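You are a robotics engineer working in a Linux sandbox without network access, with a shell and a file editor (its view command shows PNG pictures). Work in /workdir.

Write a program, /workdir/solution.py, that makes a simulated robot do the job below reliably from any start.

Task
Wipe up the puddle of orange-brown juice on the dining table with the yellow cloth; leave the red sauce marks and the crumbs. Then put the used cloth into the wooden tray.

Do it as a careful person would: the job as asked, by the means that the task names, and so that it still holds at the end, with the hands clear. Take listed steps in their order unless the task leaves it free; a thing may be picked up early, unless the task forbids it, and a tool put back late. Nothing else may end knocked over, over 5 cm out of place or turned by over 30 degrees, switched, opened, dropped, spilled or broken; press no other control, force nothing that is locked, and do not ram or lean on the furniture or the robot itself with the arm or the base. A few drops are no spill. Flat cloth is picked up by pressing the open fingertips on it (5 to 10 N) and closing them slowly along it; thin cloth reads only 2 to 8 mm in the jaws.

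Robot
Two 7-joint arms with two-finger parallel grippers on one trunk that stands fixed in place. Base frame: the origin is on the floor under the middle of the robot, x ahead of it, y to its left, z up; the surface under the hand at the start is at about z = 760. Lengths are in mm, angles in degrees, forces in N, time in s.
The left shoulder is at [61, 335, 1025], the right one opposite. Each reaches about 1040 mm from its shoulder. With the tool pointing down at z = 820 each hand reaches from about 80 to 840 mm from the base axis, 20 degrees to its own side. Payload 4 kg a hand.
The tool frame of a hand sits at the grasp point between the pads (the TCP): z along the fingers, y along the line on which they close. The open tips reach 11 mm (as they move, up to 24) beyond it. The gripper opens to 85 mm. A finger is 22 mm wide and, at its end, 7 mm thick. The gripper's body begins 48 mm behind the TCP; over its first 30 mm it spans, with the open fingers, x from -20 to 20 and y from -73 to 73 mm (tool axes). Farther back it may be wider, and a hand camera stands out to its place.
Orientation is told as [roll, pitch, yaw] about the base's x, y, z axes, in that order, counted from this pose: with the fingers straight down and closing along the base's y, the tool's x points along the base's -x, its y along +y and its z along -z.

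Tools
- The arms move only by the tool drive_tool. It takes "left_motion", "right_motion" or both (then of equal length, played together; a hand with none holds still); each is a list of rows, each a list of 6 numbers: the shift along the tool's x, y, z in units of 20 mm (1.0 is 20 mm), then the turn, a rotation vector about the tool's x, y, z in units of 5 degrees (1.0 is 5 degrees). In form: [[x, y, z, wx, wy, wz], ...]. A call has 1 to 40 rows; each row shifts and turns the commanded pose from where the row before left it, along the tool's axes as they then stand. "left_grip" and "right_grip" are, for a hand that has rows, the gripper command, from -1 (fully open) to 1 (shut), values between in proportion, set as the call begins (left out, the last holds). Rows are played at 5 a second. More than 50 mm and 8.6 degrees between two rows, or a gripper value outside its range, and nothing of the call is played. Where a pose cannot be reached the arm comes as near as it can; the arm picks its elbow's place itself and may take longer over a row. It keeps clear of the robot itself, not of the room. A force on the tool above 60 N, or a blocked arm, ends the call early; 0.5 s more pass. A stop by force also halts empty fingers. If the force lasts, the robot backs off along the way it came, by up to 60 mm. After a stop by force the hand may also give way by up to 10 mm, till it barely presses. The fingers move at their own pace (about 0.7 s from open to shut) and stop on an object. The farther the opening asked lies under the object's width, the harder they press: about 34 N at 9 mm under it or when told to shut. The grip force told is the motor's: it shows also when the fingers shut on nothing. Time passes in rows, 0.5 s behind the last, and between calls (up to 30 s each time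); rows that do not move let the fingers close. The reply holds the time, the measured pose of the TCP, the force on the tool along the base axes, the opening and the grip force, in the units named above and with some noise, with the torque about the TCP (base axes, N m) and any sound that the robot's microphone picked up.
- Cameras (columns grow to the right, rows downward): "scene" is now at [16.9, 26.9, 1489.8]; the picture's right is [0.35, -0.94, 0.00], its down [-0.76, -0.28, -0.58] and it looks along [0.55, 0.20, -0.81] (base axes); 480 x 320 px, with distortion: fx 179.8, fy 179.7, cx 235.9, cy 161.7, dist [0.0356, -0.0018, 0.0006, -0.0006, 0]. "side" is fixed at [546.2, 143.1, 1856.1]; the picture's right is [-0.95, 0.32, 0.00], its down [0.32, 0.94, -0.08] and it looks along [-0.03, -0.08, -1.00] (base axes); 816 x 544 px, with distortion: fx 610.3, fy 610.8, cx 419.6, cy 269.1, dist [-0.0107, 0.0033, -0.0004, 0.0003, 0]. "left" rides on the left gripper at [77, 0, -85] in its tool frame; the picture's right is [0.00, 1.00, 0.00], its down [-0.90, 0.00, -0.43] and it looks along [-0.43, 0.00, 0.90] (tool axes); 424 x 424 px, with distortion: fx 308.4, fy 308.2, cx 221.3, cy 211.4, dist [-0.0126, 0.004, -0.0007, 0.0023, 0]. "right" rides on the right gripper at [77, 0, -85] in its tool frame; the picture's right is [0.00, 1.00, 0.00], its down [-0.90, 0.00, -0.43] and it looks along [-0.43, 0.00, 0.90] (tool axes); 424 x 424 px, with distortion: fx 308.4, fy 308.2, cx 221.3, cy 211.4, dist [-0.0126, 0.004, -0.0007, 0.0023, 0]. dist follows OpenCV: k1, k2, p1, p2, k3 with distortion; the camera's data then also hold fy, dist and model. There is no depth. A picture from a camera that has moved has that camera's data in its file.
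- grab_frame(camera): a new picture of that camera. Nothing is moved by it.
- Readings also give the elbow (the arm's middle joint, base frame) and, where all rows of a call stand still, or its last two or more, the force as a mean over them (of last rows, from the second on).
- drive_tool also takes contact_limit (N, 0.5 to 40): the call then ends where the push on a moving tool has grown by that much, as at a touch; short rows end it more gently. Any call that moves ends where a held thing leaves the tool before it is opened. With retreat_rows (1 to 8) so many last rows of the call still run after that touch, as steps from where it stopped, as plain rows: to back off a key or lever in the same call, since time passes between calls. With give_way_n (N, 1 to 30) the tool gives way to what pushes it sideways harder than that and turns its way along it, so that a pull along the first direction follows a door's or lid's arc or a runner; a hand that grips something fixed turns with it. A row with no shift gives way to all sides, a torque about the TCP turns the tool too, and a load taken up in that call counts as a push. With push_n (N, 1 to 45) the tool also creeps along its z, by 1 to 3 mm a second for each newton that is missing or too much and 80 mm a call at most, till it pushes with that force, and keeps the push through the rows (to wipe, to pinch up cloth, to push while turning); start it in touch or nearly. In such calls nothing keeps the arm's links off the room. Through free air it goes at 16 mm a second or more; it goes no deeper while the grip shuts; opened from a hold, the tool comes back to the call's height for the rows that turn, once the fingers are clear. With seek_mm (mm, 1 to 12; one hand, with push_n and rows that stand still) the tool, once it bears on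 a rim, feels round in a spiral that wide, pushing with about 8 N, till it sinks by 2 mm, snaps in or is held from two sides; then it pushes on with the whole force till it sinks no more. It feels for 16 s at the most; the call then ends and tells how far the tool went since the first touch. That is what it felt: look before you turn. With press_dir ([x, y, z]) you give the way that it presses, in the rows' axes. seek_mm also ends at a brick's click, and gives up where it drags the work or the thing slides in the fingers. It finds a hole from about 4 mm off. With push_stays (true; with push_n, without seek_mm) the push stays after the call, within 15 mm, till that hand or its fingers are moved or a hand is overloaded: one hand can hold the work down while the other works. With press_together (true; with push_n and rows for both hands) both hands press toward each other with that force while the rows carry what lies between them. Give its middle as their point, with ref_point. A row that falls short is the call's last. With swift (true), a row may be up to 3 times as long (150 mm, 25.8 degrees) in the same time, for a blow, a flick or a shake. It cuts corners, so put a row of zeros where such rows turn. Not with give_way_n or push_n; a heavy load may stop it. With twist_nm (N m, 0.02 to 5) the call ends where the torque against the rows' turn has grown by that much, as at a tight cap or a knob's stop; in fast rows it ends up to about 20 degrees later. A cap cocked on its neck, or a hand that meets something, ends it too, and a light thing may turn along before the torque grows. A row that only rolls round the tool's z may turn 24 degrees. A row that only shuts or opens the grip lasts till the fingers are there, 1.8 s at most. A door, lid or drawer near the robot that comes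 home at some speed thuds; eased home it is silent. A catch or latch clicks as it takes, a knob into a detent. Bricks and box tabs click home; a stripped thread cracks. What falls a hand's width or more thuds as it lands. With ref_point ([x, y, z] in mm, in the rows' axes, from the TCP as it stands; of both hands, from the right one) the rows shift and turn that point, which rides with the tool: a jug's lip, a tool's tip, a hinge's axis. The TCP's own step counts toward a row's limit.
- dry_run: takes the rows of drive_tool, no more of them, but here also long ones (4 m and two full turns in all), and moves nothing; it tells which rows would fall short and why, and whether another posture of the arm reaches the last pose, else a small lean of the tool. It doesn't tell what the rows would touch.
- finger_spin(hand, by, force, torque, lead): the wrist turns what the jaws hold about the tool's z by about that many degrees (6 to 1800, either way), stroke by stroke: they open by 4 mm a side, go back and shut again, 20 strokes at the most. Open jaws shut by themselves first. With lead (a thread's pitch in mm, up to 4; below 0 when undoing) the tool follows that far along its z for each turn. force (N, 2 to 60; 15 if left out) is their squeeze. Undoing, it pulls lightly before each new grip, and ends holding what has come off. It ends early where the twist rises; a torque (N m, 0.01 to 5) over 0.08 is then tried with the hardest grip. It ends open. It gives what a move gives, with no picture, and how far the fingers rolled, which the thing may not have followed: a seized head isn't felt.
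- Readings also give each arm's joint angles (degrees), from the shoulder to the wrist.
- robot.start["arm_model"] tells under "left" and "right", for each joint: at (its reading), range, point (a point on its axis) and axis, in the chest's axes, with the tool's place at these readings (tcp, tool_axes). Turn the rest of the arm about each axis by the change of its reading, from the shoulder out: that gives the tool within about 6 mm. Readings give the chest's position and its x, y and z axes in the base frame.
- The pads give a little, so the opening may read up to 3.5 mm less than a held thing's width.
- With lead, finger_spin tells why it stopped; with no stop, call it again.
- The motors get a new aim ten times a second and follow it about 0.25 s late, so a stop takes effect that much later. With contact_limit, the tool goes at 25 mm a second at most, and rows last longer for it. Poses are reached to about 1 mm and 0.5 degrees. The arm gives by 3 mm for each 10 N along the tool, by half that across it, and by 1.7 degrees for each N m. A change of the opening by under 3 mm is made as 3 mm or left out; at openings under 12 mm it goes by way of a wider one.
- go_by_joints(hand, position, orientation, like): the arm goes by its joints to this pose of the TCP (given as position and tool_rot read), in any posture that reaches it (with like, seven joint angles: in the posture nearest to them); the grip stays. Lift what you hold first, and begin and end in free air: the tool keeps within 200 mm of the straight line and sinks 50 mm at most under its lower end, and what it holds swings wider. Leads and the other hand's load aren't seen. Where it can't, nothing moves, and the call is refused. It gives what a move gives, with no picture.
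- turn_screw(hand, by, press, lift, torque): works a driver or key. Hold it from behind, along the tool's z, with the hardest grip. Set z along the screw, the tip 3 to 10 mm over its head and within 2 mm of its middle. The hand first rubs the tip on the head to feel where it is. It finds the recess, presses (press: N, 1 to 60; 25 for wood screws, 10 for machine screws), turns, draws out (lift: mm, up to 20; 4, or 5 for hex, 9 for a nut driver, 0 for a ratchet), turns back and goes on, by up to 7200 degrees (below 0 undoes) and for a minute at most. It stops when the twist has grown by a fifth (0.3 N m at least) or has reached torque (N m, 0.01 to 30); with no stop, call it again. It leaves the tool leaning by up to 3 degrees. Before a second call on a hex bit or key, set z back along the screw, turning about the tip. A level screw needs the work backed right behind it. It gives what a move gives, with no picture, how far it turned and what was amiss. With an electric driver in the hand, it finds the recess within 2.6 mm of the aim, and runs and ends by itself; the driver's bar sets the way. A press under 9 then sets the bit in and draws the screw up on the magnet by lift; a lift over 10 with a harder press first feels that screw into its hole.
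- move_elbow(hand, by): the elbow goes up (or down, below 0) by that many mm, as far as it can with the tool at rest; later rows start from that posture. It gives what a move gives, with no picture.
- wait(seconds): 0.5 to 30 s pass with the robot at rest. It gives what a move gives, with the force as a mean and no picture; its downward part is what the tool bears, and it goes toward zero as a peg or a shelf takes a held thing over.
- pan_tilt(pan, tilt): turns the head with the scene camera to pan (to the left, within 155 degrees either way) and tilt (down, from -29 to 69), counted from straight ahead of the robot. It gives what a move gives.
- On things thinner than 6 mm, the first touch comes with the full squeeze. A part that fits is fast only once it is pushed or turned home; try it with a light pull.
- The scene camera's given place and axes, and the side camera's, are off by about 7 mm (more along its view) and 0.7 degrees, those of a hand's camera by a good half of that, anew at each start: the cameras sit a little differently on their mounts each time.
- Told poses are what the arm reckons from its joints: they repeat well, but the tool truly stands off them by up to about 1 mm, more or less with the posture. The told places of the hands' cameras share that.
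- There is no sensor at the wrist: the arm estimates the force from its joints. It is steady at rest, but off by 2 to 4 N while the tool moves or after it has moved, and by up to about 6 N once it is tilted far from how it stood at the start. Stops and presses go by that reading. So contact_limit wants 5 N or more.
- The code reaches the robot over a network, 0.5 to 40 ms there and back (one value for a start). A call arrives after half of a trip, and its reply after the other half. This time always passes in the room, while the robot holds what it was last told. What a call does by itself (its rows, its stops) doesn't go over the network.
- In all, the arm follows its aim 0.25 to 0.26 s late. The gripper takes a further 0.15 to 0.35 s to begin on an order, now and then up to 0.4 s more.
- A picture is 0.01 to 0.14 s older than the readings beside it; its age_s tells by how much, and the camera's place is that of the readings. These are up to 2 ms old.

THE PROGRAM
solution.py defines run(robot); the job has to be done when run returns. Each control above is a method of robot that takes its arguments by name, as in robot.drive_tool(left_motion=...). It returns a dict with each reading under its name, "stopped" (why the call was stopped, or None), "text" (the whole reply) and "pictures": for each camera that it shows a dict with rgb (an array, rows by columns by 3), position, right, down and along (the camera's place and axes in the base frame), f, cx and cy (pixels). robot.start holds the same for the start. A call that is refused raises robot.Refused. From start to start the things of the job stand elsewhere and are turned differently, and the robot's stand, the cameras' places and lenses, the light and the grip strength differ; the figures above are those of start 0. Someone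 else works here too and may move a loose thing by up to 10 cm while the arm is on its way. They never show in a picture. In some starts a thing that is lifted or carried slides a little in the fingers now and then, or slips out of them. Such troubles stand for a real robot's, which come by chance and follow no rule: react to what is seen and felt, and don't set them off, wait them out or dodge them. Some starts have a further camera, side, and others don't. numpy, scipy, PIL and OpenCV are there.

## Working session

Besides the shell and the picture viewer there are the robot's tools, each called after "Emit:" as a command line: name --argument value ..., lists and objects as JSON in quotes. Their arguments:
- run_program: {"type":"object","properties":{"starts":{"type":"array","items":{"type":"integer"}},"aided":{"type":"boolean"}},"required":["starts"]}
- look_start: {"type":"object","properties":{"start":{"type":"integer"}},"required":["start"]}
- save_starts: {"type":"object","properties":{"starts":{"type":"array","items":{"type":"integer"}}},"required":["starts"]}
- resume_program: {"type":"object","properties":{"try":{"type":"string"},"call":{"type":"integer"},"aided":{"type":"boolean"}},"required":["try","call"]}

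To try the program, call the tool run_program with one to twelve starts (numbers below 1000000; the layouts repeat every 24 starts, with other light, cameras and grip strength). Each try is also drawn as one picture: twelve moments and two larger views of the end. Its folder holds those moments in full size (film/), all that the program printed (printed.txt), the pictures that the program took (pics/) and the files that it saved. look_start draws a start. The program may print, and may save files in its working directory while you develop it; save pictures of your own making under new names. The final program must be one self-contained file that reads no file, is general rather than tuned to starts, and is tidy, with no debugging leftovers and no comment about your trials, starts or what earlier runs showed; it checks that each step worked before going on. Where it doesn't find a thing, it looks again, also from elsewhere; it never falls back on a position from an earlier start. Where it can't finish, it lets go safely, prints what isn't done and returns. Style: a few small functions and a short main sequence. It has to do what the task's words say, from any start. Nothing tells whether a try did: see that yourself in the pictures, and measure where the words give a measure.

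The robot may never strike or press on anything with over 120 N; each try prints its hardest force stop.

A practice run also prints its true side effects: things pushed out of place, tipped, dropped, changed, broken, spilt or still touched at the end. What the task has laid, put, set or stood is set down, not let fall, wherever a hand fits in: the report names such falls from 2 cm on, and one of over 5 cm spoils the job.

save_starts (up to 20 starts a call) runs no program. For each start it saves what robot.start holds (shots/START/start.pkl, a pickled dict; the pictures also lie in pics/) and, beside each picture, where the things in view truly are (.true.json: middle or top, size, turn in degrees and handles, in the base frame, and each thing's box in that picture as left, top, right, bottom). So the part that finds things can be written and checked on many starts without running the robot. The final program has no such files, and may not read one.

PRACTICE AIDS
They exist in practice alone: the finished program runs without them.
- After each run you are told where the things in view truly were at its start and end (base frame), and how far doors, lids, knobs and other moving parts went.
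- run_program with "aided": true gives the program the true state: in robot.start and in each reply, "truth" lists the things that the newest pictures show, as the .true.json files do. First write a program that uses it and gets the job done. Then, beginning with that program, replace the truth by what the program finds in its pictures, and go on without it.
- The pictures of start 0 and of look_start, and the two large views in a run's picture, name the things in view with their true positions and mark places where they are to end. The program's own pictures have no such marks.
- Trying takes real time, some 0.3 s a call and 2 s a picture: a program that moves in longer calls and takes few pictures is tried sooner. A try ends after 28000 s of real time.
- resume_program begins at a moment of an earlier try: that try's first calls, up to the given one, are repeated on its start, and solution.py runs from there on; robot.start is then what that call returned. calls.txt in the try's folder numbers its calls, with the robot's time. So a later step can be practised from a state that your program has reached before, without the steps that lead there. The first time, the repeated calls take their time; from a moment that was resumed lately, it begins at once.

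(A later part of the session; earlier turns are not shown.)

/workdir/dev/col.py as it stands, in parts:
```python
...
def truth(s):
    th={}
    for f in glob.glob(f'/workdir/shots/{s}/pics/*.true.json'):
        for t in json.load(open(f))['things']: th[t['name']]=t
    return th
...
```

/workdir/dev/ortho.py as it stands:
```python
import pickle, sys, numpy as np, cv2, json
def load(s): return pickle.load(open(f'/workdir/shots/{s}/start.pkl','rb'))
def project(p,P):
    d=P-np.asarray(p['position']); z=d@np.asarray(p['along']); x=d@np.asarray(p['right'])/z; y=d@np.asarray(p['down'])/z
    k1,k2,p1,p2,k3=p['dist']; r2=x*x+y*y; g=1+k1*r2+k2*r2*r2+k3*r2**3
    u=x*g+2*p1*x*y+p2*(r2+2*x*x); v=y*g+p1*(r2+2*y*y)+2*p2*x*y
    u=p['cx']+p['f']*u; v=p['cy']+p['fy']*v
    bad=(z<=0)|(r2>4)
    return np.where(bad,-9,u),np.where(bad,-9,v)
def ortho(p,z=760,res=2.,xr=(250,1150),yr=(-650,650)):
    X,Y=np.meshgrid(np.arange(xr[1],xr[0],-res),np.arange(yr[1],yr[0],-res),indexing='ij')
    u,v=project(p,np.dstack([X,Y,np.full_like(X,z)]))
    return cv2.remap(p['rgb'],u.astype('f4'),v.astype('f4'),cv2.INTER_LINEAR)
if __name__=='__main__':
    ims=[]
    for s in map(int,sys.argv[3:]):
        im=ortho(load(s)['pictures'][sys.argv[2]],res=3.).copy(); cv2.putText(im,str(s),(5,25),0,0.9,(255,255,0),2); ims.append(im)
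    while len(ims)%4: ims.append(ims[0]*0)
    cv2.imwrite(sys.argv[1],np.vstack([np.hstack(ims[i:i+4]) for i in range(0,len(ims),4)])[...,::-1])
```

View /workdir/dev/s.png

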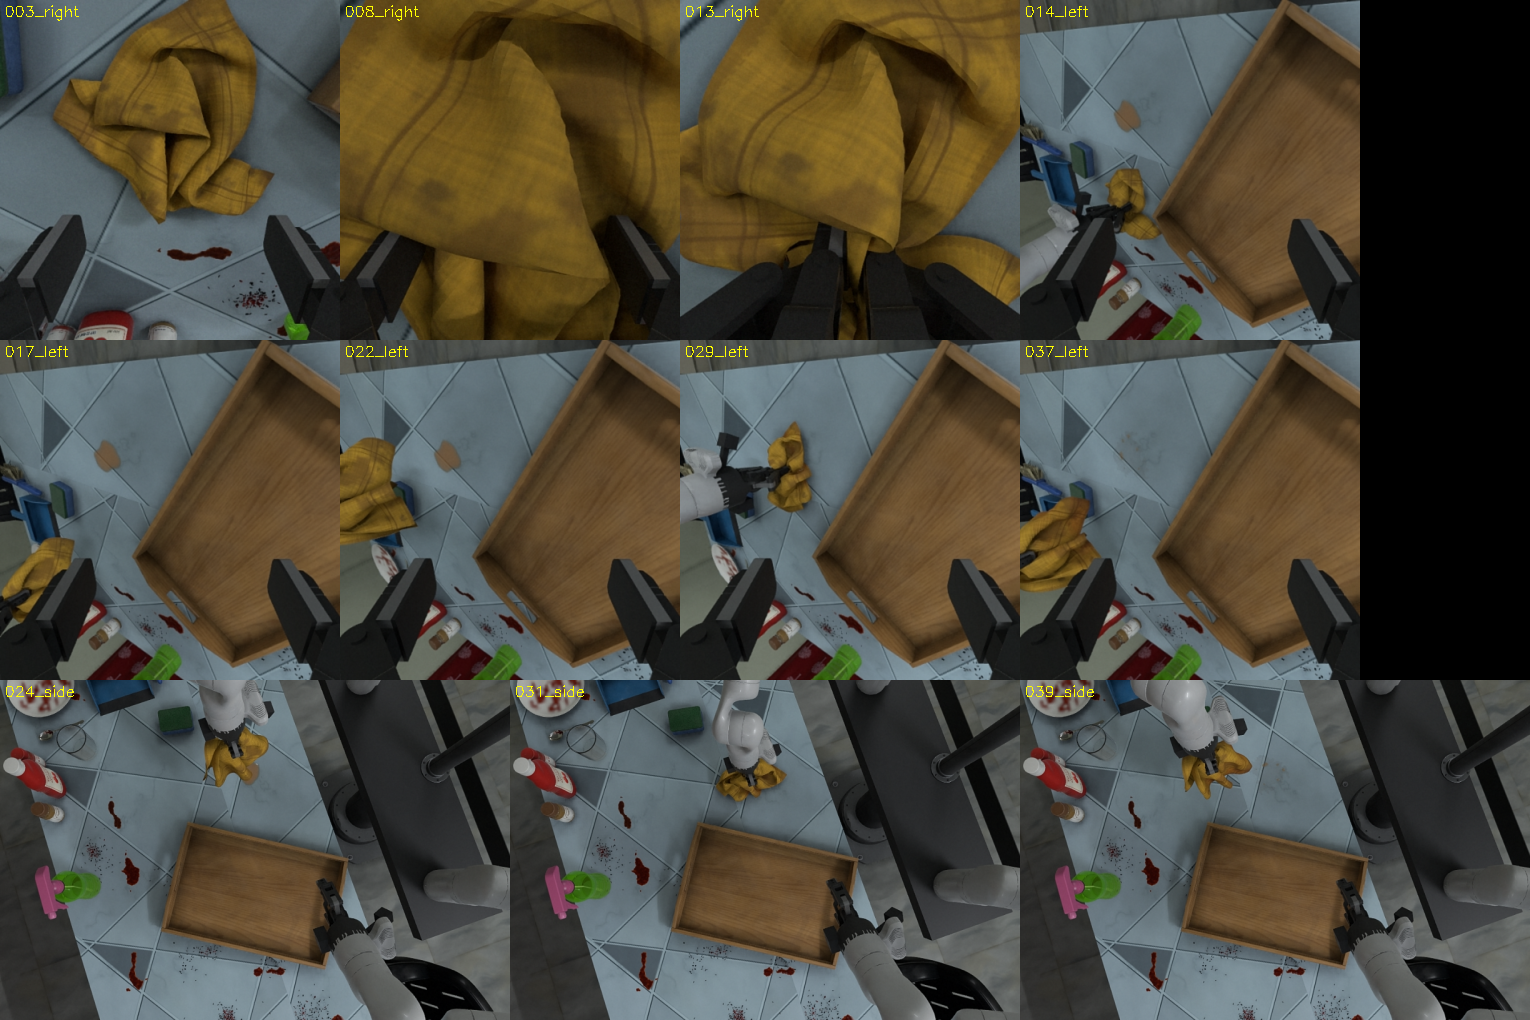

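```bash
cd /workdir && cat > dev/pic.py <<'EOF'
import json, cv2, numpy as np
def pic(run,name):
    p=json.load(open(f'{run}/pics/{name}.json'))
    for k in ('position','right','down','along','dist'): p[k]=np.array(p[k],float)
    p['rgb']=cv2.imread(f'{run}/pics/{name}.png')[...,::-1].copy(); return p
EOF
python3 - <<'EOF'
import sys; sys.path.insert(0,'dev')
from ortho import *; from pic import pic
run='runs/003_start0'; top=[];bot=[]
for n in ['000_right','017_left','037_left','039_side','038_scene']:
    o=ortho(pic(run,n),res=0.9,xr=(360,660),yr=(-320,-20)).astype('f4')
    o=o/np.median(o.reshape(-1,3),0)
    top.append(np.clip(o*140,0,255).astype('u1'))
    w=(o[...,0]-o[...,2])/(o[...,0]+o[...,2]+1e-3)
    print(n,np.percentile(w,[1,10,50,90,99]).round(3))
    bot.append(cv2.cvtColor(np.clip(64+w*1500,0,255).astype('u1'),cv2.COLOR_GRAY2RGB))
cv2.imwrite('dev/s.png',np.vstack([np.hstack(top),np.hstack(bot)])[...,::-1])
EOF
```

```text
000_right [-0.064 -0.022 -0.013  0.248  0.627]
017_left [-0.046 -0.014 -0.007  0.008  0.464]
037_left [-0.037 -0.006  0.001  0.013  0.466]
039_side [-0.052 -0.015 -0.006  0.474  0.673]
038_scene [-0.035 -0.009 -0.001  0.011  0.084]
```

View /workdir/dev/s.png

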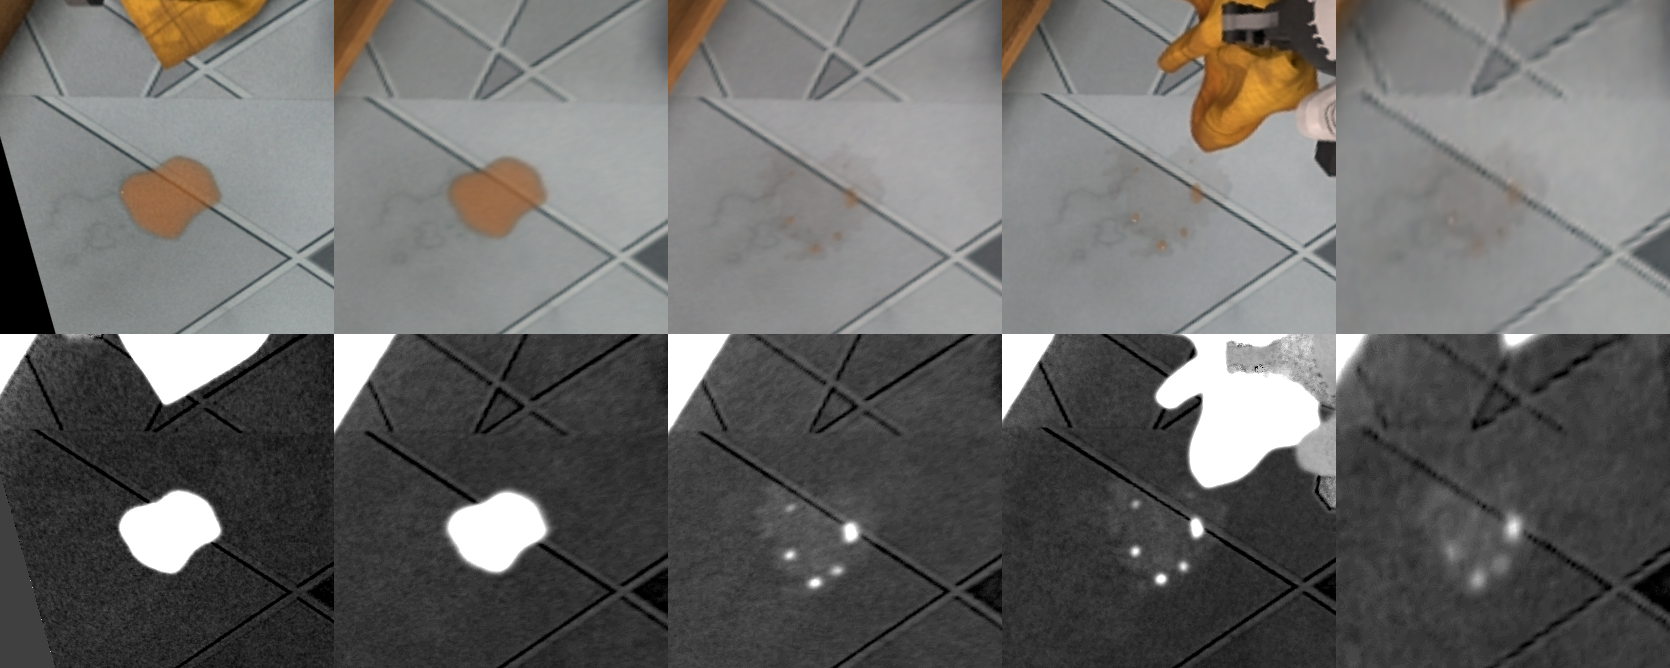

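```bash
cd /workdir && cat > dev/main.py <<'EOF'
"""Wipe the juice off the table with the yellow cloth, then lay the cloth in the tray.

The right hand does the work. The left hand only carries its camera.
Pictures are laid out on a top-view map of the table, where things are told apart by colour.
Lengths are in mm, angles in degrees, forces in N, places in the base frame.
"""
from collections import namedtuple

import cv2
import numpy as np
from scipy import ndimage
from scipy.spatial.transform import Rotation

TABLE_Z = 760.0
RIM_Z = TABLE_Z + 50
CELL = 2.0
ORIGIN = np.array([150.0, -800.0])
GRID = ORIGIN + CELL * np.moveaxis(np.indices((550, 800)), 0, -1)

Tray = namedtuple("Tray", "middle axes half")


# ---------------------------------------------------------------- seeing

class View:
    """A picture, white-balanced on the table top, that can be laid out on the map."""

    def __init__(self, picture):
        self.picture = picture
        self.rgb = cv2.GaussianBlur(picture["rgb"].astype(np.float32), (0, 0), 0.7)
        self.rgb /= self.table_colour()

    def table_colour(self):
        middle = (np.abs(GRID - [650, 0]) < [350, 600]).all(-1)
        colours = self.top(TABLE_Z)[middle]
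        pale = colours[colours[:, 2] > 0.85 * colours.max(1)]
        if len(pale) < 500:
            pale = self.rgb.reshape(-1, 3)
        light = pale.sum(1)
        return np.median(pale[light >= 0.75 * np.percentile(light, 90)], axis=0) + 1e-3

    def top(self, z):
        """Colours of the map's cells at height z; black where the picture doesn't reach."""
        p = self.picture
        rays = np.dstack([GRID, np.full(GRID.shape[:2], z)]) - p["position"]
        depth = np.maximum(rays @ p["along"], 1e-3)
        x, y = rays @ p["right"] / depth, rays @ p["down"] / depth
        k1, k2, p1, p2, k3 = p.get("dist", np.zeros(5))
        r2 = x * x + y * y
        radial = 1 + r2 * (k1 + r2 * (k2 + r2 * k3))
        u = p["cx"] + p["f"] * (x * radial + 2 * p1 * x * y + p2 * (r2 + 2 * x * x))
        v = p["cy"] + p.get("fy", p["f"]) * (y * radial + 2 * p2 * x * y + p1 * (r2 + 2 * y * y))
        u, v = (np.where(r2 < 4, w, -9).astype(np.float32) for w in (u, v))
        return cv2.remap(self.rgb, u, v, cv2.INTER_LINEAR)

    def coloured(self, z, hue=(0, 360), saturation=(0, 1), value=0.15):
        """Cells at height z whose colour lies in these ranges; the table has value 1."""
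        h, s, v = cv2.split(cv2.cvtColor(self.top(z), cv2.COLOR_RGB2HSV))
        return (h >= hue[0]) & (h <= hue[1]) & (s >= saturation[0]) & (s <= saturation[1]) & (v > value)

    def yellow(self, z):
        return self.coloured(z, (30.5, 50), (0.68, 1))

    def brown(self, z):
        return self.coloured(z, (16, 30.5), (0.3, 0.9))

    def plain(self):
        return self.coloured(TABLE_Z, saturation=(0, 0.14), value=0.3)


def distance_to(mask):
    return CELL * cv2.distanceTransform((~mask).astype(np.uint8), cv2.DIST_L2, 5)


def grown(mask, by):
    return distance_to(mask) <= by if by > 0 else distance_to(~mask) > -by


def area(mask):
    return mask.sum() * CELL ** 2


def blobs(mask, least):
    """The connected parts of a mask with at least that area, largest first, holes filled."""
    labels, _ = ndimage.label(mask)
    sizes = np.bincount(labels.ravel())[1:] * CELL ** 2
    return [ndimage.binary_fill_holes(labels == i + 1) for i in np.argsort(-sizes) if sizes[i] >= least]


def find_cloth(view):
    """The cloth's outline on the map, or None."""
    solid = grown(grown(view.yellow(TABLE_Z + 25), -3), 9)
    return next(iter(blobs(grown(solid, -6), 3000)), None)


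def find_puddle(view):
    """The largest compact orange-brown patch that has bare table round it, or None."""
    plain = view.plain()
    for patch in blobs(grown(grown(view.brown(TABLE_Z), -4), 4), 800):
        ring = grown(patch, 22) & ~grown(patch, 12)
        if area(patch) < 30000 and plain[ring].mean() > 0.7:
            return patch
    return None


def find_tray(view):
    """The largest wooden rectangle: what looks wooden both at foot and at rim height."""
    wood = view.brown(TABLE_Z) & view.brown(RIM_Z)
    for patch in blobs(grown(grown(wood, -8), 8), 30000):
        middle, size, turn = cv2.minAreaRect(GRID[patch].astype(np.float32))
        if area(patch) > 0.5 * size[0] * size[1]:
            c, s = np.cos(np.radians(turn)), np.sin(np.radians(turn))
            return Tray(np.array(middle), np.array([[c, s], [-s, c]]), np.array(size) / 2)
    return None
EOF
cat > dev/t1.py <<'EOF'
import sys,time; sys.path.insert(0,'/workdir/dev')
from col import truth, load
from main import *
for s in range(0,40,2):
    d=load(s); th=truth(s); c=np.array(th['wiping cloth']['centre'][:2]); t=np.array(th['wooden tray']['centre'][:2])
    out=f'{s:2d}'; t0=time.process_time()
    for cam in ['scene','left','right','side']:
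        v=View(d['pictures'][cam]); cl=find_cloth(v); pu=find_puddle(v); tr=find_tray(v)
        f=lambda a:' '.join('%d'%x for x in a)
        out+=f' |{cam[:2]} c '+('-' if cl is None else f(GRID[cl].mean(0)-c))+' p '+('-' if pu is None else f([*(GRID[pu].mean(0)-c),area(pu)]))+' t '+('-' if tr is None else f([*(tr.middle-t),*sorted(2*tr.half)]))
    print(out)
print(time.process_time()-t0)
EOF
python3 dev/t1.py
```

```text
 0 |sc c -24 17 p -246 42 3648 t 10 6 310 469 |le c -44 5 p -249 35 3932 t 5 0 308 475 |ri c -19 -1 p -249 31 4076 t - |si c -15 1 p -245 26 3876 t 3 -5 309 464
 2 |sc c -51 13 p -264 41 3216 t -7 -1 298 458 |le c -32 37 p - t 10 -23 297 440 |ri c -21 -6 p -248 26 4016 t - |si c -18 5 p -250 30 3764 t 0 -2 310 465
 4 |sc c -27 10 p -251 36 3632 t 8 0 306 476 |le c -49 68 p - t 0 -5 299 474 |ri c -28 0 p -256 33 4032 t - |si c -4 7 p -239 30 3800 t 9 -1 305 463
 6 |sc c -37 11 p -253 37 3412 t -4 -2 298 459 |le c - p - t -4 1 300 470 |ri c -33 -6 p -252 27 3800 t - |si c -16 3 p -248 32 3900 t 3 2 313 466
 8 |sc c -44 8 p -260 35 3428 t -9 -9 291 462 |le c -41 21 p - t -5 -6 296 467 |ri c -29 3 p -254 36 3976 t - |si c -13 -1 p -249 22 3832 t 0 -6 309 465
10 |sc c -57 8 p -269 34 3408 t -26 -7 289 457 |le c -92 -9 p -254 26 3728 t -4 -8 303 476 |ri c -23 -3 p -249 29 3972 t - |si c -10 0 p -240 26 3764 t 11 -8 308 462
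12 |sc c -9 -3 p -240 23 3748 t 32 4 334 504 |le c - p - t 5 0 312 484 |ri c -35 -6 p -253 26 3752 t - |si c -18 7 p -251 34 3776 t -1 -1 308 464
14 |sc c -32 6 p -257 34 3792 t -2 12 310 475 |le c -64 32 p - t -11 -10 302 442 |ri c -26 0 p -252 32 4032 t - |si c -17 3 p -247 27 3768 t 0 -5 314 463
16 |sc c -29 2 p -251 29 3716 t 7 1 320 477 |le c -79 -9 p -258 35 3940 t 1 6 307 474 |ri c -28 0 p -250 33 3988 t - |si c -8 1 p -243 28 3912 t 5 -3 311 466
18 |sc c -22 2 p -241 31 3428 t 14 -1 311 463 |le c -103 0 p - t -12 -2 298 465 |ri c -28 -1 p -253 31 3984 t - |si c -22 7 p -255 34 3868 t 0 5 316 472
20 |sc c -54 2 p -266 23 3580 t -17 -20 294 456 |le c -32 5 p -246 31 3720 t 13 -6 309 476 |ri c -22 -2 p -247 26 3936 t - |si c -13 0 p -250 26 3824 t 0 -4 310 466
22 |sc c -39 29 p -254 50 3428 t 5 26 312 475 |le c -55 -7 p -250 29 3888 t 3 2 305 469 |ri c -16 1 p -243 32 4024 t - |si c -20 -4 p -257 20 3940 t -39 -53 312 356
24 |sc c -44 2 p -263 25 3656 t -4 -11 307 465 |le c -29 16 p - t 1 -5 305 471 |ri c -25 0 p -247 29 3896 t - |si c -21 9 p -251 37 3764 t 0 2 307 463
26 |sc c -37 7 p -255 36 3472 t 3 0 306 465 |le c -66 -18 p -248 25 3876 t 2 -12 299 474 |ri c -29 -2 p -251 29 3852 t - |si c -20 0 p -252 30 3880 t -1 0 308 466
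28 |sc c -25 9 p -250 35 3772 t 7 0 307 476 |le c -23 37 p - t 4 -4 307 479 |ri c -24 -4 p -251 32 4024 t - |si c -31 1 p -259 27 3736 t -7 -8 309 464
30 |sc c -17 13 p -242 41 3780 t 8 13 309 473 |le c -26 7 p - t 3 -16 310 438 |ri c -29 -6 p -254 25 3912 t 5 -163 137 327 |si c -23 3 p -256 26 3848 t -4 -4 312 467
32 |sc c -25 14 p -245 41 3472 t 10 0 300 468 |le c -34 36 p - t 1 -6 299 472 |ri c -30 -5 p -249 24 3780 t - |si c -29 12 p -255 39 3728 t 48 -46 301 322
34 |sc c -16 16 p -237 38 3696 t 11 12 309 477 |le c -75 -11 p -257 33 3788 t -7 -5 298 461 |ri c -21 -2 p -248 29 4020 t - |si c -10 14 p -243 38 3780 t 8 3 308 464
36 |sc c -26 12 p -250 38 3680 t 7 6 317 469 |le c -66 -18 p -251 24 3920 t 7 -2 311 478 |ri c -20 -5 p -247 26 4012 t - |si c -14 4 p -247 30 3824 t 5 -3 309 466
38 |sc c -31 14 p -251 38 3668 t -5 8 302 461 |le c -21 16 p - t 7 9 311 485 |ri c -19 0 p -249 33 4160 t - |si c -19 8 p -253 34 3904 t 1 1 312 468
2.151893225000002
```

```bash
cd /workdir && cat > dev/t2.py <<'EOF'
import sys,time; sys.path.insert(0,'/workdir/dev')
from col import truth, load
from main import *
rows=[]
for s in (1,7):
    d=load(s); r=[]
    for cam in ['scene','left','right']:
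        v=View(d['pictures'][cam]); im=np.clip(v.top(760)*140,0,255).astype('u1'); m=v.plain()
        im[m]=im[m]*0.6+np.array([0,90,0]); r.append(cv2.resize(im[::-1,::-1],None,fx=.72,fy=.72,interpolation=cv2.INTER_AREA))
    rows.append(np.hstack(r))
cv2.imwrite('dev/s.png',np.vstack(rows)[...,::-1])
EOF
python3 dev/t2.py
```

```text
(no output)
```

View /workdir/dev/s.png

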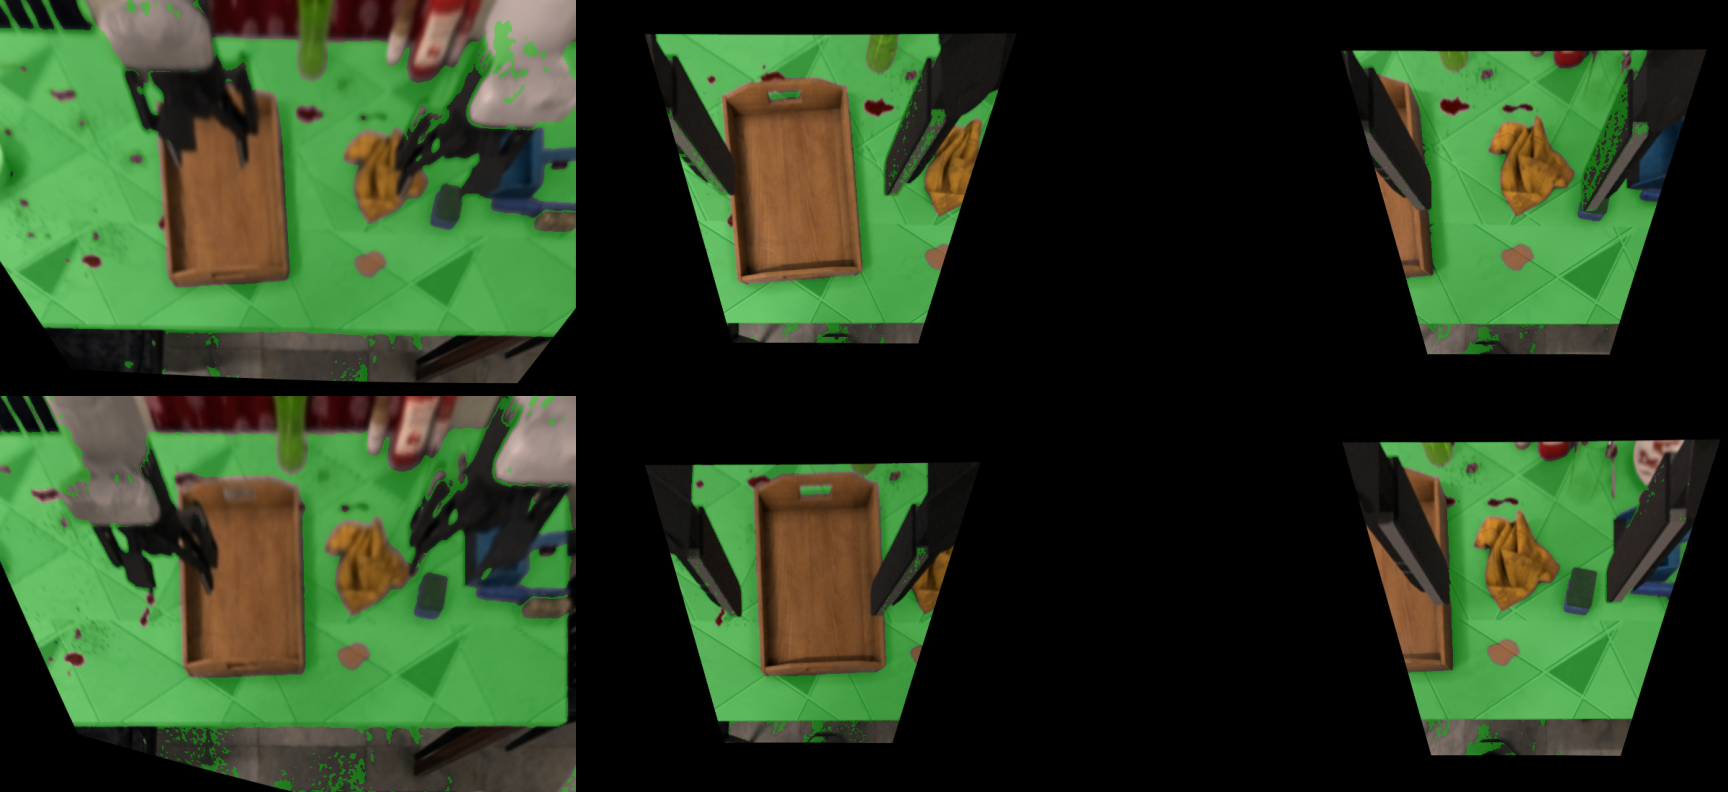

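```bash
cd /workdir && cat > dev/main.py <<'EOF'
"""Wipe the juice off the table with the yellow cloth, then lay the cloth in the tray.

The right hand does the work. The left hand only carries its camera.
Pictures are laid out on a top-view map of the table, where things are told apart by colour.
Lengths are in mm, angles in degrees, forces in N, places in the base frame.
"""
from collections import namedtuple

import cv2
import numpy as np
from scipy import ndimage
from scipy.spatial.transform import Rotation

TABLE_Z = 760.0
RIM_Z = TABLE_Z + 50
HOVER_Z = TABLE_Z + 190
CARRY_Z = TABLE_Z + 280

CELL = 2.0
ORIGIN = np.array([150.0, -800.0])
GRID = ORIGIN + CELL * np.moveaxis(np.indices((550, 800)), 0, -1)

FINGERS_DOWN = np.diag([-1.0, 1.0, -1.0])
RIGHT_SHOULDER = np.array([61.0, -335.0, 1025.0])
WRIST_TO_TCP = 310.0
SHOULDER_TO_WRIST = 700.0
CAMERA_IN_TOOL = np.array([77.0, 0.0, -85.0])
LEFT_POST = np.array([470.0, 480.0, 1260.0])
RIGHT_POST = np.array([470.0, -330.0, 1260.0])

OPEN, SHUT = -1.0, 1.0
TOUCH_N = 6.0
PRESS_N = 7.0
EMPTY_WIDTH = 1.0
CLEAN_AREA = 30.0

Tray = namedtuple("Tray", "middle axes half")


class Unfinished(Exception):
    """The job can't be carried on."""


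class Slipped(Exception):
    """The cloth has left the fingers."""


# ---------------------------------------------------------------- seeing

class View:
    """A picture, white-balanced on the table top, that can be laid out on the map."""

    def __init__(self, picture):
        self.picture = picture
        self.rgb = cv2.GaussianBlur(picture["rgb"].astype(np.float32), (0, 0), 0.7)
        self.rgb /= self.table_colour()

    def table_colour(self):
        middle = (np.abs(GRID - [650, 0]) < [350, 600]).all(-1)
        colours = self.top(TABLE_Z)[middle]
        pale = colours[colours[:, 2] > 0.85 * colours.max(1)]
        if len(pale) < 500:
            pale = self.rgb.reshape(-1, 3)
        light = pale.sum(1)
        return np.median(pale[light >= 0.75 * np.percentile(light, 90)], axis=0) + 1e-3

    def top(self, z):
        """Colours of the map's cells at height z; black where the picture doesn't reach."""
        p = self.picture
        rays = np.dstack([GRID, np.full(GRID.shape[:2], z)]) - p["position"]
        depth = np.maximum(rays @ p["along"], 1e-3)
        x, y = rays @ p["right"] / depth, rays @ p["down"] / depth
        k1, k2, p1, p2, k3 = p.get("dist", np.zeros(5))
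        r2 = x * x + y * y
        radial = 1 + r2 * (k1 + r2 * (k2 + r2 * k3))
        u = p["cx"] + p["f"] * (x * radial + 2 * p1 * x * y + p2 * (r2 + 2 * x * x))
        v = p["cy"] + p.get("fy", p["f"]) * (y * radial + 2 * p2 * x * y + p1 * (r2 + 2 * y * y))
        u, v = (np.where(r2 < 4, w, -9).astype(np.float32) for w in (u, v))
        return cv2.remap(self.rgb, u, v, cv2.INTER_LINEAR)

    def coloured(self, z, hue=(0, 360), saturation=(0, 1), value=0.15):
        """Cells at height z whose colour lies in these ranges; the table has value 1."""
        h, s, v = cv2.split(cv2.cvtColor(self.top(z), cv2.COLOR_RGB2HSV))
        return (h >= hue[0]) & (h <= hue[1]) & (s >= saturation[0]) & (s <= saturation[1]) & (v > value)

    def yellow(self, z):
        return self.coloured(z, (30.5, 50), (0.68, 1))

    def brown(self, z):
        return self.coloured(z, (16, 30.5), (0.3, 0.9))

    def stained(self):
        return self.coloured(TABLE_Z, (10, 45), (0.11, 0.66), value=0.45)

    def plain(self):
        return self.coloured(TABLE_Z, saturation=(0, 0.14), value=0.3)


def distance_to(mask):
    return CELL * cv2.distanceTransform((~mask).astype(np.uint8), cv2.DIST_L2, 5)


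def grown(mask, by):
    return distance_to(mask) <= by if by > 0 else distance_to(~mask) > -by


def area(mask):
    return mask.sum() * CELL ** 2


def at(layer, points):
    """The values of a map layer at these places."""
    cells = np.clip(np.rint((points - ORIGIN) / CELL).astype(int), 0, np.array(layer.shape) - 1)
    return layer[cells[..., 0], cells[..., 1]]


def blobs(mask, least):
    """The connected parts of a mask with at least that area, largest first, holes filled."""
    labels, _ = ndimage.label(mask)
    sizes = np.bincount(labels.ravel())[1:] * CELL ** 2
    return [ndimage.binary_fill_holes(labels == i + 1) for i in np.argsort(-sizes) if sizes[i] >= least]


def find_cloth(view):
    """The cloth's outline on the map, or None."""
    solid = grown(grown(view.yellow(TABLE_Z + 25), -3), 9)
    return next(iter(blobs(grown(solid, -6), 3000)), None)


def find_puddle(view):
    """The largest compact orange-brown patch that has bare table round it, or None."""
    plain = view.plain()
    for patch in blobs(grown(grown(view.brown(TABLE_Z), -4), 4), 800):
        ring = grown(patch, 22) & ~grown(patch, 12)
        if area(patch) < 30000 and plain[ring].mean() > 0.7:
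            return patch
    return None


def find_tray(view):
    """The largest wooden rectangle (wooden both at foot and at rim height), or None."""
    wood = view.brown(TABLE_Z) & view.brown(RIM_Z)
    for patch in blobs(grown(grown(wood, -8), 8), 30000):
        middle, size, turn = cv2.minAreaRect(GRID[patch].astype(np.float32))
        if area(patch) > 0.5 * size[0] * size[1]:
            along = unit(turn)
            return Tray(np.array(middle), np.array([along, [-along[1], along[0]]]), np.array(size) / 2)
    return None


def outside(tray, points):
    """How far the points lie outside the tray's outer wall; below 0 inside it."""
    over = np.abs((points - tray.middle) @ tray.axes.T) - tray.half
    return np.linalg.norm(np.maximum(over, 0), axis=-1) + np.minimum(over.max(-1), 0)


# ---------------------------------------------------------------- moving

def unit(angle):
    return np.array([np.cos(np.radians(angle)), np.sin(np.radians(angle))])


def bearing(way):
    return np.degrees(np.arctan2(way[1], way[0]))


def tool_axes(heading, lean):
    """Fingers leaning from straight down toward the heading, the camera on that (upper) side."""
    return Rotation.from_euler("zyz", [180, -lean, heading], degrees=True).as_matrix() @ FINGERS_DOWN


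def reaching(place, z, turn=0):
    """A pose of the right hand at this place that leans no more than the reach needs."""
    point = np.append(place, z)
    for lean in range(0, 61, 2):
        axes = tool_axes(bearing(point - RIGHT_SHOULDER) + turn, lean)
        if np.linalg.norm(point - WRIST_TO_TCP * axes[:, 2] - RIGHT_SHOULDER) < SHOULDER_TO_WRIST:
            break
    return point, axes


def looking(eye, place):
    """A hand pose with its camera at eye that shows this place on the table clear of the fingers."""
    way = place - eye[:2]
    axes = tool_axes(bearing(way), 15 + bearing([eye[2] - TABLE_Z, np.linalg.norm(way)]))
    return eye - axes @ CAMERA_IN_TOOL, axes


def rows_through(start, poses, step):
    """Rows for drive_tool that lead from the start pose through the poses in straight lines."""
    point, axes = start
    rows = []
    for goal, goal_axes in poses:
        turn = Rotation.from_matrix(axes.T @ goal_axes).as_rotvec(degrees=True)
        count = int(max(np.linalg.norm(goal - point) / step, np.linalg.norm(turn) / 8)) + 1
        for _ in range(count):
            rows.append([*(axes.T @ (goal - point) / count / 20), *(turn / count / 5)])
            axes = axes @ Rotation.from_rotvec(turn / count, degrees=True).as_matrix()
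        point = goal
    return np.array(rows).tolist()


class Bot:
    """The robot with its latest readings, and whether the right hand should hold the cloth."""

    def __init__(self, robot):
        self.robot = robot
        self.now = robot.start
        self.holding = False

    def pose(self, hand="right"):
        turn = Rotation.from_euler("xyz", self.now[hand + "_tool_rot"], degrees=True)
        return np.array(self.now[hand + "_position"], float), turn.as_matrix() @ FINGERS_DOWN

    def shifted(self, shift):
        point, axes = self.pose()
        return point + shift, axes

    def view(self, camera):
        return View(self.robot.grab_frame(camera=camera)["pictures"][camera])

    def drive(self, **arguments):
        """One call of drive_tool; tells whether it was stopped early."""
        self.now = self.robot.drive_tool(**arguments)
        if self.holding and self.now["right_width"] < EMPTY_WIDTH:
            self.holding = False
            raise Slipped
        return bool(self.now["stopped"])

    def move(self, right=(), left=(), step=40, **options):
        """Leads the hands through lists of poses; tells whether they were stopped early."""
        rows = {hand + "_motion": rows_through(self.pose(hand), poses, step)
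                for hand, poses in (("right", right), ("left", left)) if poses}
        count = max(map(len, rows.values()))
        rows = {name: part + [[0] * 6] * (count - len(part)) for name, part in rows.items()}
        return any(self.drive(**{name: part[i:i + 40] for name, part in rows.items()}, **options)
                   for i in range(0, count, 40))

    def go(self, right=(), left=(), step=40):
        """Moves through free air and checks that the hands have arrived."""
        for _ in range(3):
            if self.move(right, left, step):
                raise Unfinished("an arm was stopped on its way: " + self.now["stopped"])
            if all(np.linalg.norm(self.pose(hand)[0] - poses[-1][0]) < 15
                   for hand, poses in (("right", right), ("left", left)) if poses):
                return
            right, left = right[-1:], left[-1:]
        raise Unfinished("a hand can't reach its place")

    def touch_down(self, z):
        """Lowers the right hand till it touches; z is the lowest that the TCP may go."""
        for _ in range(4):
            if not self.move([self.shifted([0, 0, z - self.pose()[0][2]])], step=5, contact_limit=TOUCH_N):
                break
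            if self.pose()[0][2] < z + 35:
                return True
        return False

    def pressing(self):
        """Options that keep the right hand pressed straight down."""
        return {"push_n": PRESS_N, "press_dir": (-self.pose()[1][2]).tolist()}

    def grip(self, value, rows=4, **options):
        self.drive(right_motion=[[0] * 6] * rows, right_grip=value, **options)


# ---------------------------------------------------------------- the steps

def take_posts(bot):
    """Raises both hands over the table, turning their cameras outward on the way."""
    paths = {}
    for hand, post, place, quarter in (("left", LEFT_POST, [660, 200], -100),
                                       ("right", RIGHT_POST, [640, -220], 100)):
        goal = looking(post, np.array(place))
        paths[hand] = [((bot.pose(hand)[0] + goal[0]) / 2, tool_axes(quarter, 0)), goal]
    bot.go(**paths)
    bot.now = bot.robot.pan_tilt(pan=0, tilt=50)


def search(bot, name, finder, cameras):
    """Finds a thing with these cameras; failing that, looks over the table from other places."""
    for place in (None, [550, 300], [750, 100], [500, -100], [700, -300]):
        if place:
            eye = np.array([420, 250 + 0.6 * place[1], 1280])
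            bot.go(left=[looking(eye, np.array(place))])
            bot.now = bot.robot.pan_tilt(pan=bearing(place), tilt=50)
            cameras = ["left", "scene"] + ["side"] * ("side" in bot.robot.start["pictures"])
        for camera in cameras:
            found = finder(bot.view(camera))
            if found is not None:
                return found
    raise Unfinished(f"the {name} is nowhere to be seen")


def locate_tray(bot, tray):
    """Looks at the tray anew, since it may have been moved."""
    def whole_tray(view):
        found = find_tray(view)
        same = found is not None and np.abs(np.sort(found.half) - np.sort(tray.half)).max() < 20
        return found._replace(half=np.sort(tray.half)[np.argsort(np.argsort(found.half))]) if same else None

    return search(bot, "tray", whole_tray, ["left", "scene"])


def choose_pinch(cloth, tray):
    """The place and hand turn nearest the cloth's middle where the open hand clears the tray's rim."""
    depth = distance_to(~cloth)
    places = GRID[depth >= min(20, 0.7 * depth.max())]
    middle = GRID[cloth].mean(0)
    best = None
    for turn in (0, 30, -30, 60, -60):
        axes = reaching(middle, TABLE_Z, turn)[1]
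        hand = [side * axes[:2, 1] - back * axes[:2, 2] for side in range(-75, 76, 25) for back in (0, 70)]
        room = np.abs(outside(tray, places[:, None] + hand) + 6).min(1)
        cost = np.linalg.norm(places - middle, axis=1) + abs(turn) / 2 + 20 * np.maximum(32 - room, 0)
        if best is None or cost.min() < best[0]:
            best = cost.min(), places[cost.argmin()], turn
    return best[1:]


def pick_up_cloth(bot, tray):
    """Pinches the cloth near its middle and lifts it."""
    for _ in range(5):
        bot.grip(OPEN)
        bot.go([reaching(bot.pose()[0][:2], max(CARRY_Z, bot.pose()[0][2]))])
        tray = locate_tray(bot, tray)
        place, turn = choose_pinch(search(bot, "cloth", find_cloth, ["right", "left", "scene"]), tray)
        for _ in range(4):
            bot.go([reaching(place, HOVER_Z, turn)])
            aimed_at = place
            place, turn = choose_pinch(search(bot, "cloth", find_cloth, ["right", "left", "scene"]), tray)
            if np.linalg.norm(place - aimed_at) < 25:
                break
        bot.go([reaching(place, TABLE_Z + 100, turn)])
        cloth = find_cloth(bot.view("right"))
        if cloth is None or at(distance_to(~cloth), place) < 10 or not bot.touch_down(TABLE_Z):
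            continue
        for value in (-0.4, 0.2, SHUT):
            bot.grip(value, **bot.pressing())
        bot.go([bot.shifted([0, 0, 60]), reaching(place, CARRY_Z, turn)], step=25)
        if bot.now["right_width"] >= EMPTY_WIDTH:
            bot.holding = True
            return
    raise Unfinished("the cloth could not be picked up")


def inspect(bot, puddle, tray):
    """Holds the cloth aside and looks at the puddle's place: the juice there, and the bare table."""
    middle = GRID[puddle].mean(0)
    bot.go([reaching(middle + [190, -40], CARRY_Z)], [looking(np.append(middle + [-110, 130], TABLE_Z + 450), middle)])
    views = [bot.view("left"), bot.view("scene")]
    bot.go(left=[looking(LEFT_POST, tray.middle)])
    tray = locate_tray(bot, tray)
    for view in views:
        stained, plain = view.stained(), view.plain()
        if (stained | plain)[grown(puddle, 20)].mean() > 0.97:
            juice = stained & grown(puddle, 110) & (outside(tray, GRID) > 30) & ~grown(view.yellow(TABLE_Z), 25)
            return juice, grown(juice, 12) | views[0].plain() | views[1].plain(), tray
    raise Unfinished("the puddle's place can't be seen")


def plan_strokes(juice, free, tray):
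    """Strokes to and fro that begin beside the juice and keep farthest from everything else."""
    room = distance_to(~grown(grown(free, 3), -3))
    best = None
    for heading in range(0, 360, 10):
        frame = np.array([unit(heading), unit(heading + 90)])
        spots = GRID[juice] @ frame.T
        (first, right), (last, left) = spots.min(0), spots.max(0)
        middle, half = (right + left) / 2, max((left - right) / 2 - 15, 15)
        lanes = [middle, *np.linspace(middle - half, middle + half, int(half / 35) + 2), middle]
        ends = [first - 120, last + 50]
        path = np.array([(ends[(i + k) % 2], lane) for i, lane in enumerate(lanes) for k in (0, 1)]) @ frame
        clearance = np.minimum(at(room, np.linspace(path[:-1], path[1:], 12)), 130)
        score = clearance.min() + clearance.mean() + min(at(room, path[0]), 130) / 2
        if outside(tray, np.linspace(path[:-1], path[1:], 12)).min() > 50 and (best is None or score > best[0]):
            best = score, path
    if best is None:
        raise Unfinished("there is no room to wipe beside the tray")
    return best[1]


def wipe(bot, path):
    """Sets the cloth down at the path's beginning, rubs it along the path and lifts it."""
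    bot.go([reaching(path[0], CARRY_Z), reaching(path[0], TABLE_Z + 70)], step=30)
    if not bot.touch_down(TABLE_Z + 12):
        raise Unfinished("the table wasn't felt under the cloth")
    for i in range(1, len(path), 2):
        point, axes = bot.pose()
        if bot.move([(np.append(place, point[2]), axes) for place in path[i:i + 2]], step=16, **bot.pressing()):
            break
    bot.go([bot.shifted([0, 0, 60]), reaching(bot.pose()[0][:2], CARRY_Z)], step=25)


def resting_place(tray):
    """A place near the tray's middle, as far toward the right arm as leaves room for the cloth."""
    slack = np.maximum(tray.half - 160, 0)
    return tray.middle + np.clip(tray.axes @ (RIGHT_SHOULDER[:2] - tray.middle) / 8, -slack, slack) @ tray.axes


def lay_in_tray(bot, tray):
    """Lowers the cloth onto the tray's floor, lets go and draws the hand back."""
    for _ in range(4):
        place = resting_place(tray)
        bot.go([reaching(place, CARRY_Z)], step=30)
        tray = locate_tray(bot, tray)
        if np.linalg.norm(resting_place(tray) - place) < 25:
            break
    bot.go([reaching(resting_place(tray), TABLE_Z + 110)], step=25)
    if not bot.touch_down(TABLE_Z + 20):
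        raise Unfinished("the tray's floor wasn't felt under the cloth")
    let_go(bot)
    bot.go([looking(RIGHT_POST, tray.middle)])
    return tray


def let_go(bot):
    """Opens the fingers and draws them out of the cloth."""
    bot.holding = False
    bot.move([bot.shifted([0, 0, 6])])
    bot.grip(OPEN, rows=6)
    bot.move([bot.shifted(-70 * bot.pose()[1][:, 2] + [0, 0, 20])], step=15)
    bot.move([reaching(bot.pose()[0][:2], CARRY_Z)], step=25)


def lies_in_tray(bot, tray):
    view = bot.view("left")
    cloth = grown(grown(view.yellow(RIM_Z), -3), 3)
    within = outside(locate_tray(bot, tray), GRID) < -5
    return area(cloth & within) > 4000 and area(cloth & ~within) < 400


def do_job(bot, todo):
    take_posts(bot)
    puddle = search(bot, "puddle", find_puddle, ["right", "scene"])
    tray = search(bot, "tray", find_tray, ["left", "scene"])
    for _ in range(10):
        try:
            if not bot.holding:
                pick_up_cloth(bot, tray)
            if "wipe up the juice" in todo:
                juice, free, tray = inspect(bot, puddle, tray)
                print("juice", area(juice))
                if area(juice) > CLEAN_AREA:
                    wipe(bot, plan_strokes(juice, free, tray))
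                    continue
                todo.remove("wipe up the juice")
            tray = lay_in_tray(bot, tray)
            if lies_in_tray(bot, tray):
                return
        except Slipped:
            print("The cloth slipped out of the fingers; picking it up again.")
    raise Unfinished("too many attempts")


def run(robot):
    bot = Bot(robot)
    todo = ["wipe up the juice", "put the cloth into the tray"]
    try:
        do_job(bot, todo)
        print("Done: the juice is wiped up and the cloth lies in the tray.")
    except (Unfinished, robot.Refused) as reason:
        print(f"Not done: {', '.join(todo)} ({reason}).")
EOF
cat > dev/shim.py <<'EOF'


# ---- development logging only
class _Logged:
    def __init__(s, r):
        s._r = r; s.start = r.start; s.Refused = r.Refused; s.n = 0
    def __getattr__(s, name):
        f = getattr(s._r, name)
        def call(**kw):
            import sys
            r = f(**kw); s.n += 1
            fr = sys._getframe(1); names = []
            while fr is not None and fr.f_code.co_name not in ('run', '_run'):
                if fr.f_code.co_name not in ('drive', 'move', '<genexpr>', 'do_job'): names.append(fr.f_code.co_name)
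                fr = fr.f_back
            tag = '/'.join(names[::-1])
            if name == 'grab_frame': print(f"#{s.n} pic {kw['camera']} {tag}")
            else:
                q = lambda v: ' '.join('%.0f' % x for x in v)
                print(f"#{s.n} t{r['t']} {tag} R[{q(r['right_position'])}|{q(r['right_tool_rot'])}] F[{q(r['right_contact_force'])}] w{r['right_width']}"
                      + (f" L[{q(r['left_position'])}]" if 'left_motion' in kw else '') + (f" STOP {r['stopped'][:110]}" if r['stopped'] else ''))
                extra = [l for l in r['text'].split('\n') if not l.startswith(('t:', 'left', 'right', 'chest', 'head', 'stopped in'))]
                if extra: print('    ', ' / '.join(extra)[:300])
            return r
        return call
_run = run
def run(robot):
    _run(_Logged(robot))
EOF
cat > dev/build.sh <<'EOF'
cd /workdir; cat dev/main.py dev/shim.py > solution.py; python3 -m py_compile solution.py; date
EOF
sh dev/build.sh
```

```text
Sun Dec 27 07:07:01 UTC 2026
```

Emit:
run_program --starts '[0]'

```text
start 0: the program ran to its end; ended at 100 s after 46 calls; force stops 0; side effects: none; picture: runs/004_start0/film.png
truly, at the start (base frame, mm): wiping cloth middle [733.0, -203.0, 777.0], its own corners [[769.0, -92.0, 761.0], [811.0, -215.0, 761.0], [695.0, -304.0, 761.0], [593.0, -168.0, 761.0]], 30% lying open; wooden tray middle [574.0, 178.0, 791.0], turned 148.0 degrees; sponge middle [630.0, -375.0, 776.0]
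truly, at the end (base frame, mm): wiping cloth middle [557.0, 204.0, 790.0], its own corners [[573.0, 210.0, 773.0], [573.0, 297.0, 773.0], [586.0, 203.0, 772.0], [523.0, 142.0, 771.0]], 15% lying open; wooden tray middle [574.0, 178.0, 791.0], turned 148.0 degrees; sponge middle [630.0, -375.0, 776.0]
truly, parts that move: tomato ketchup bottle flip lid turns from 0 (shut) to 150 (open) degrees: -0 at the start, -0 to -0 on the way, -0 at the end; spray trigger turns from 0 (shut) to 20 (open) degrees: -0 at the start, -0 to -0 on the way, -0 at the end
own R[719 -200 772|-0 0 -168] F[-1 2 3] w85.2 STOP stopped in row 20 (right hand): the force on the tool changed by as much as was asked; the commanded pose now 
#15 t22.6 pick_up_cloth/grip R[721 -200 780|0 1 -168] F[-0 -0 7] w59.6
#16 t24.7 pick_up_cloth/grip R[721 -200 785|-0 0 -169] F[-0 0 7] w33.6
#17 t30.8 pick_up_cloth/grip R[720 -200 786|-0 0 -168] F[-1 -0 7] w6.4
#18 t34.3 pick_up_cloth/go R[718 -198 1035|0 10 -168] F[-2 1 2] w6.0
#19 t38.0 inspect/go R[669 -213 1041|0 2 -168] F[-2 1 2] w6.0 L[360 -31 1096]
#20 pic left inspect/view
#21 pic scene inspect/view
#22 t42.1 inspect/go R[669 -213 1041|0 2 -168] F[-2 -0 1] w6.0 L[474 469 1148]
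#23 pic left inspect/locate_tray/search/view
juice 4620.0
#24 t46.7 wipe/go R[448 -337 829|0 -0 180] F[-1 -0 3] w6.0
#25 t49.5 wipe/touch_down R[448 -336 786|0 -0 180] F[-0 1 4] w6.0 STOP stopped in row 11 (right hand): the force on the tool changed by as much as was asked; the commanded pose now 
#26 t53.8 wipe R[515 -82 786|-0 -0 180] F[-3 1 6] w6.0
#27 t58.4 wipe R[430 -334 786|0 0 180] F[1 1 8] w6.0
#28 t62.7 wipe R[491 -78 786|-0 -0 180] F[-4 2 8] w6.0
#29 t66.6 wipe R[451 -337 786|-0 0 180] F[-2 3 7] w6.0
#30 t69.5 wipe/go R[450 -337 1038|-0 0 180] F[-2 1 0] w6.0
#31 t73.3 inspect/go R[669 -212 1038|0 2 -168] F[-2 1 1] w6.0 L[360 -33 1096]
#32 pic left inspect/view
#33 pic scene inspect/view
#34 t77.6 inspect/go R[669 -212 1038|0 2 -168] F[-2 2 2] w6.0 L[473 471 1147]
#35 pic left inspect/locate_tray/search/view
solution.py:100: RuntimeWarning: overflow encountered in multiply
  return CELL * cv2.distanceTransform((~mask).astype(np.uint8), cv2.DIST_L2, 5)
juice 0.0
#36 t81.6 lay_in_tray/go R[558 186 1041|-0 18 -134] F[-1 1 3] w6.0
#37 pic left lay_in_tray/locate_tray/search/view
#38 t83.9 lay_in_tray/go R[558 187 870|0 8 -133] F[-1 0 1] w6.0
#39 t88.0 lay_in_tray/touch_down R[557 187 798|0 8 -133] F[-1 0 2] w6.0 STOP stopped in row 18 (right hand): the force on the tool changed by as much as was asked; the commanded pose now 
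#40 t88.7 lay_in_tray/let_go R[557 187 803|0 8 -133] F[-2 0 0] w6.0
#41 t91.8 lay_in_tray/let_go/grip R[557 186 803|0 8 -133] F[-2 1 1] w85.2
#42 t93.5 lay_in_tray/let_go R[551 180 893|0 8 -133] F[-1 1 2] w85.2
#43 t95.3 lay_in_tray/let_go R[550 180 1040|-0 16 -134] F[-1 1 0] w85.2
#44 t99.3 lay_in_tray/go R[477 -294 1151|0 61 -102] F[-1 4 4] w85.2
#45 pic left lies_in_tray/view
#46 pic left lies_in_tray/locate_tray/search/view
Done: the juice is wiped up and the cloth lies in the tray.
```

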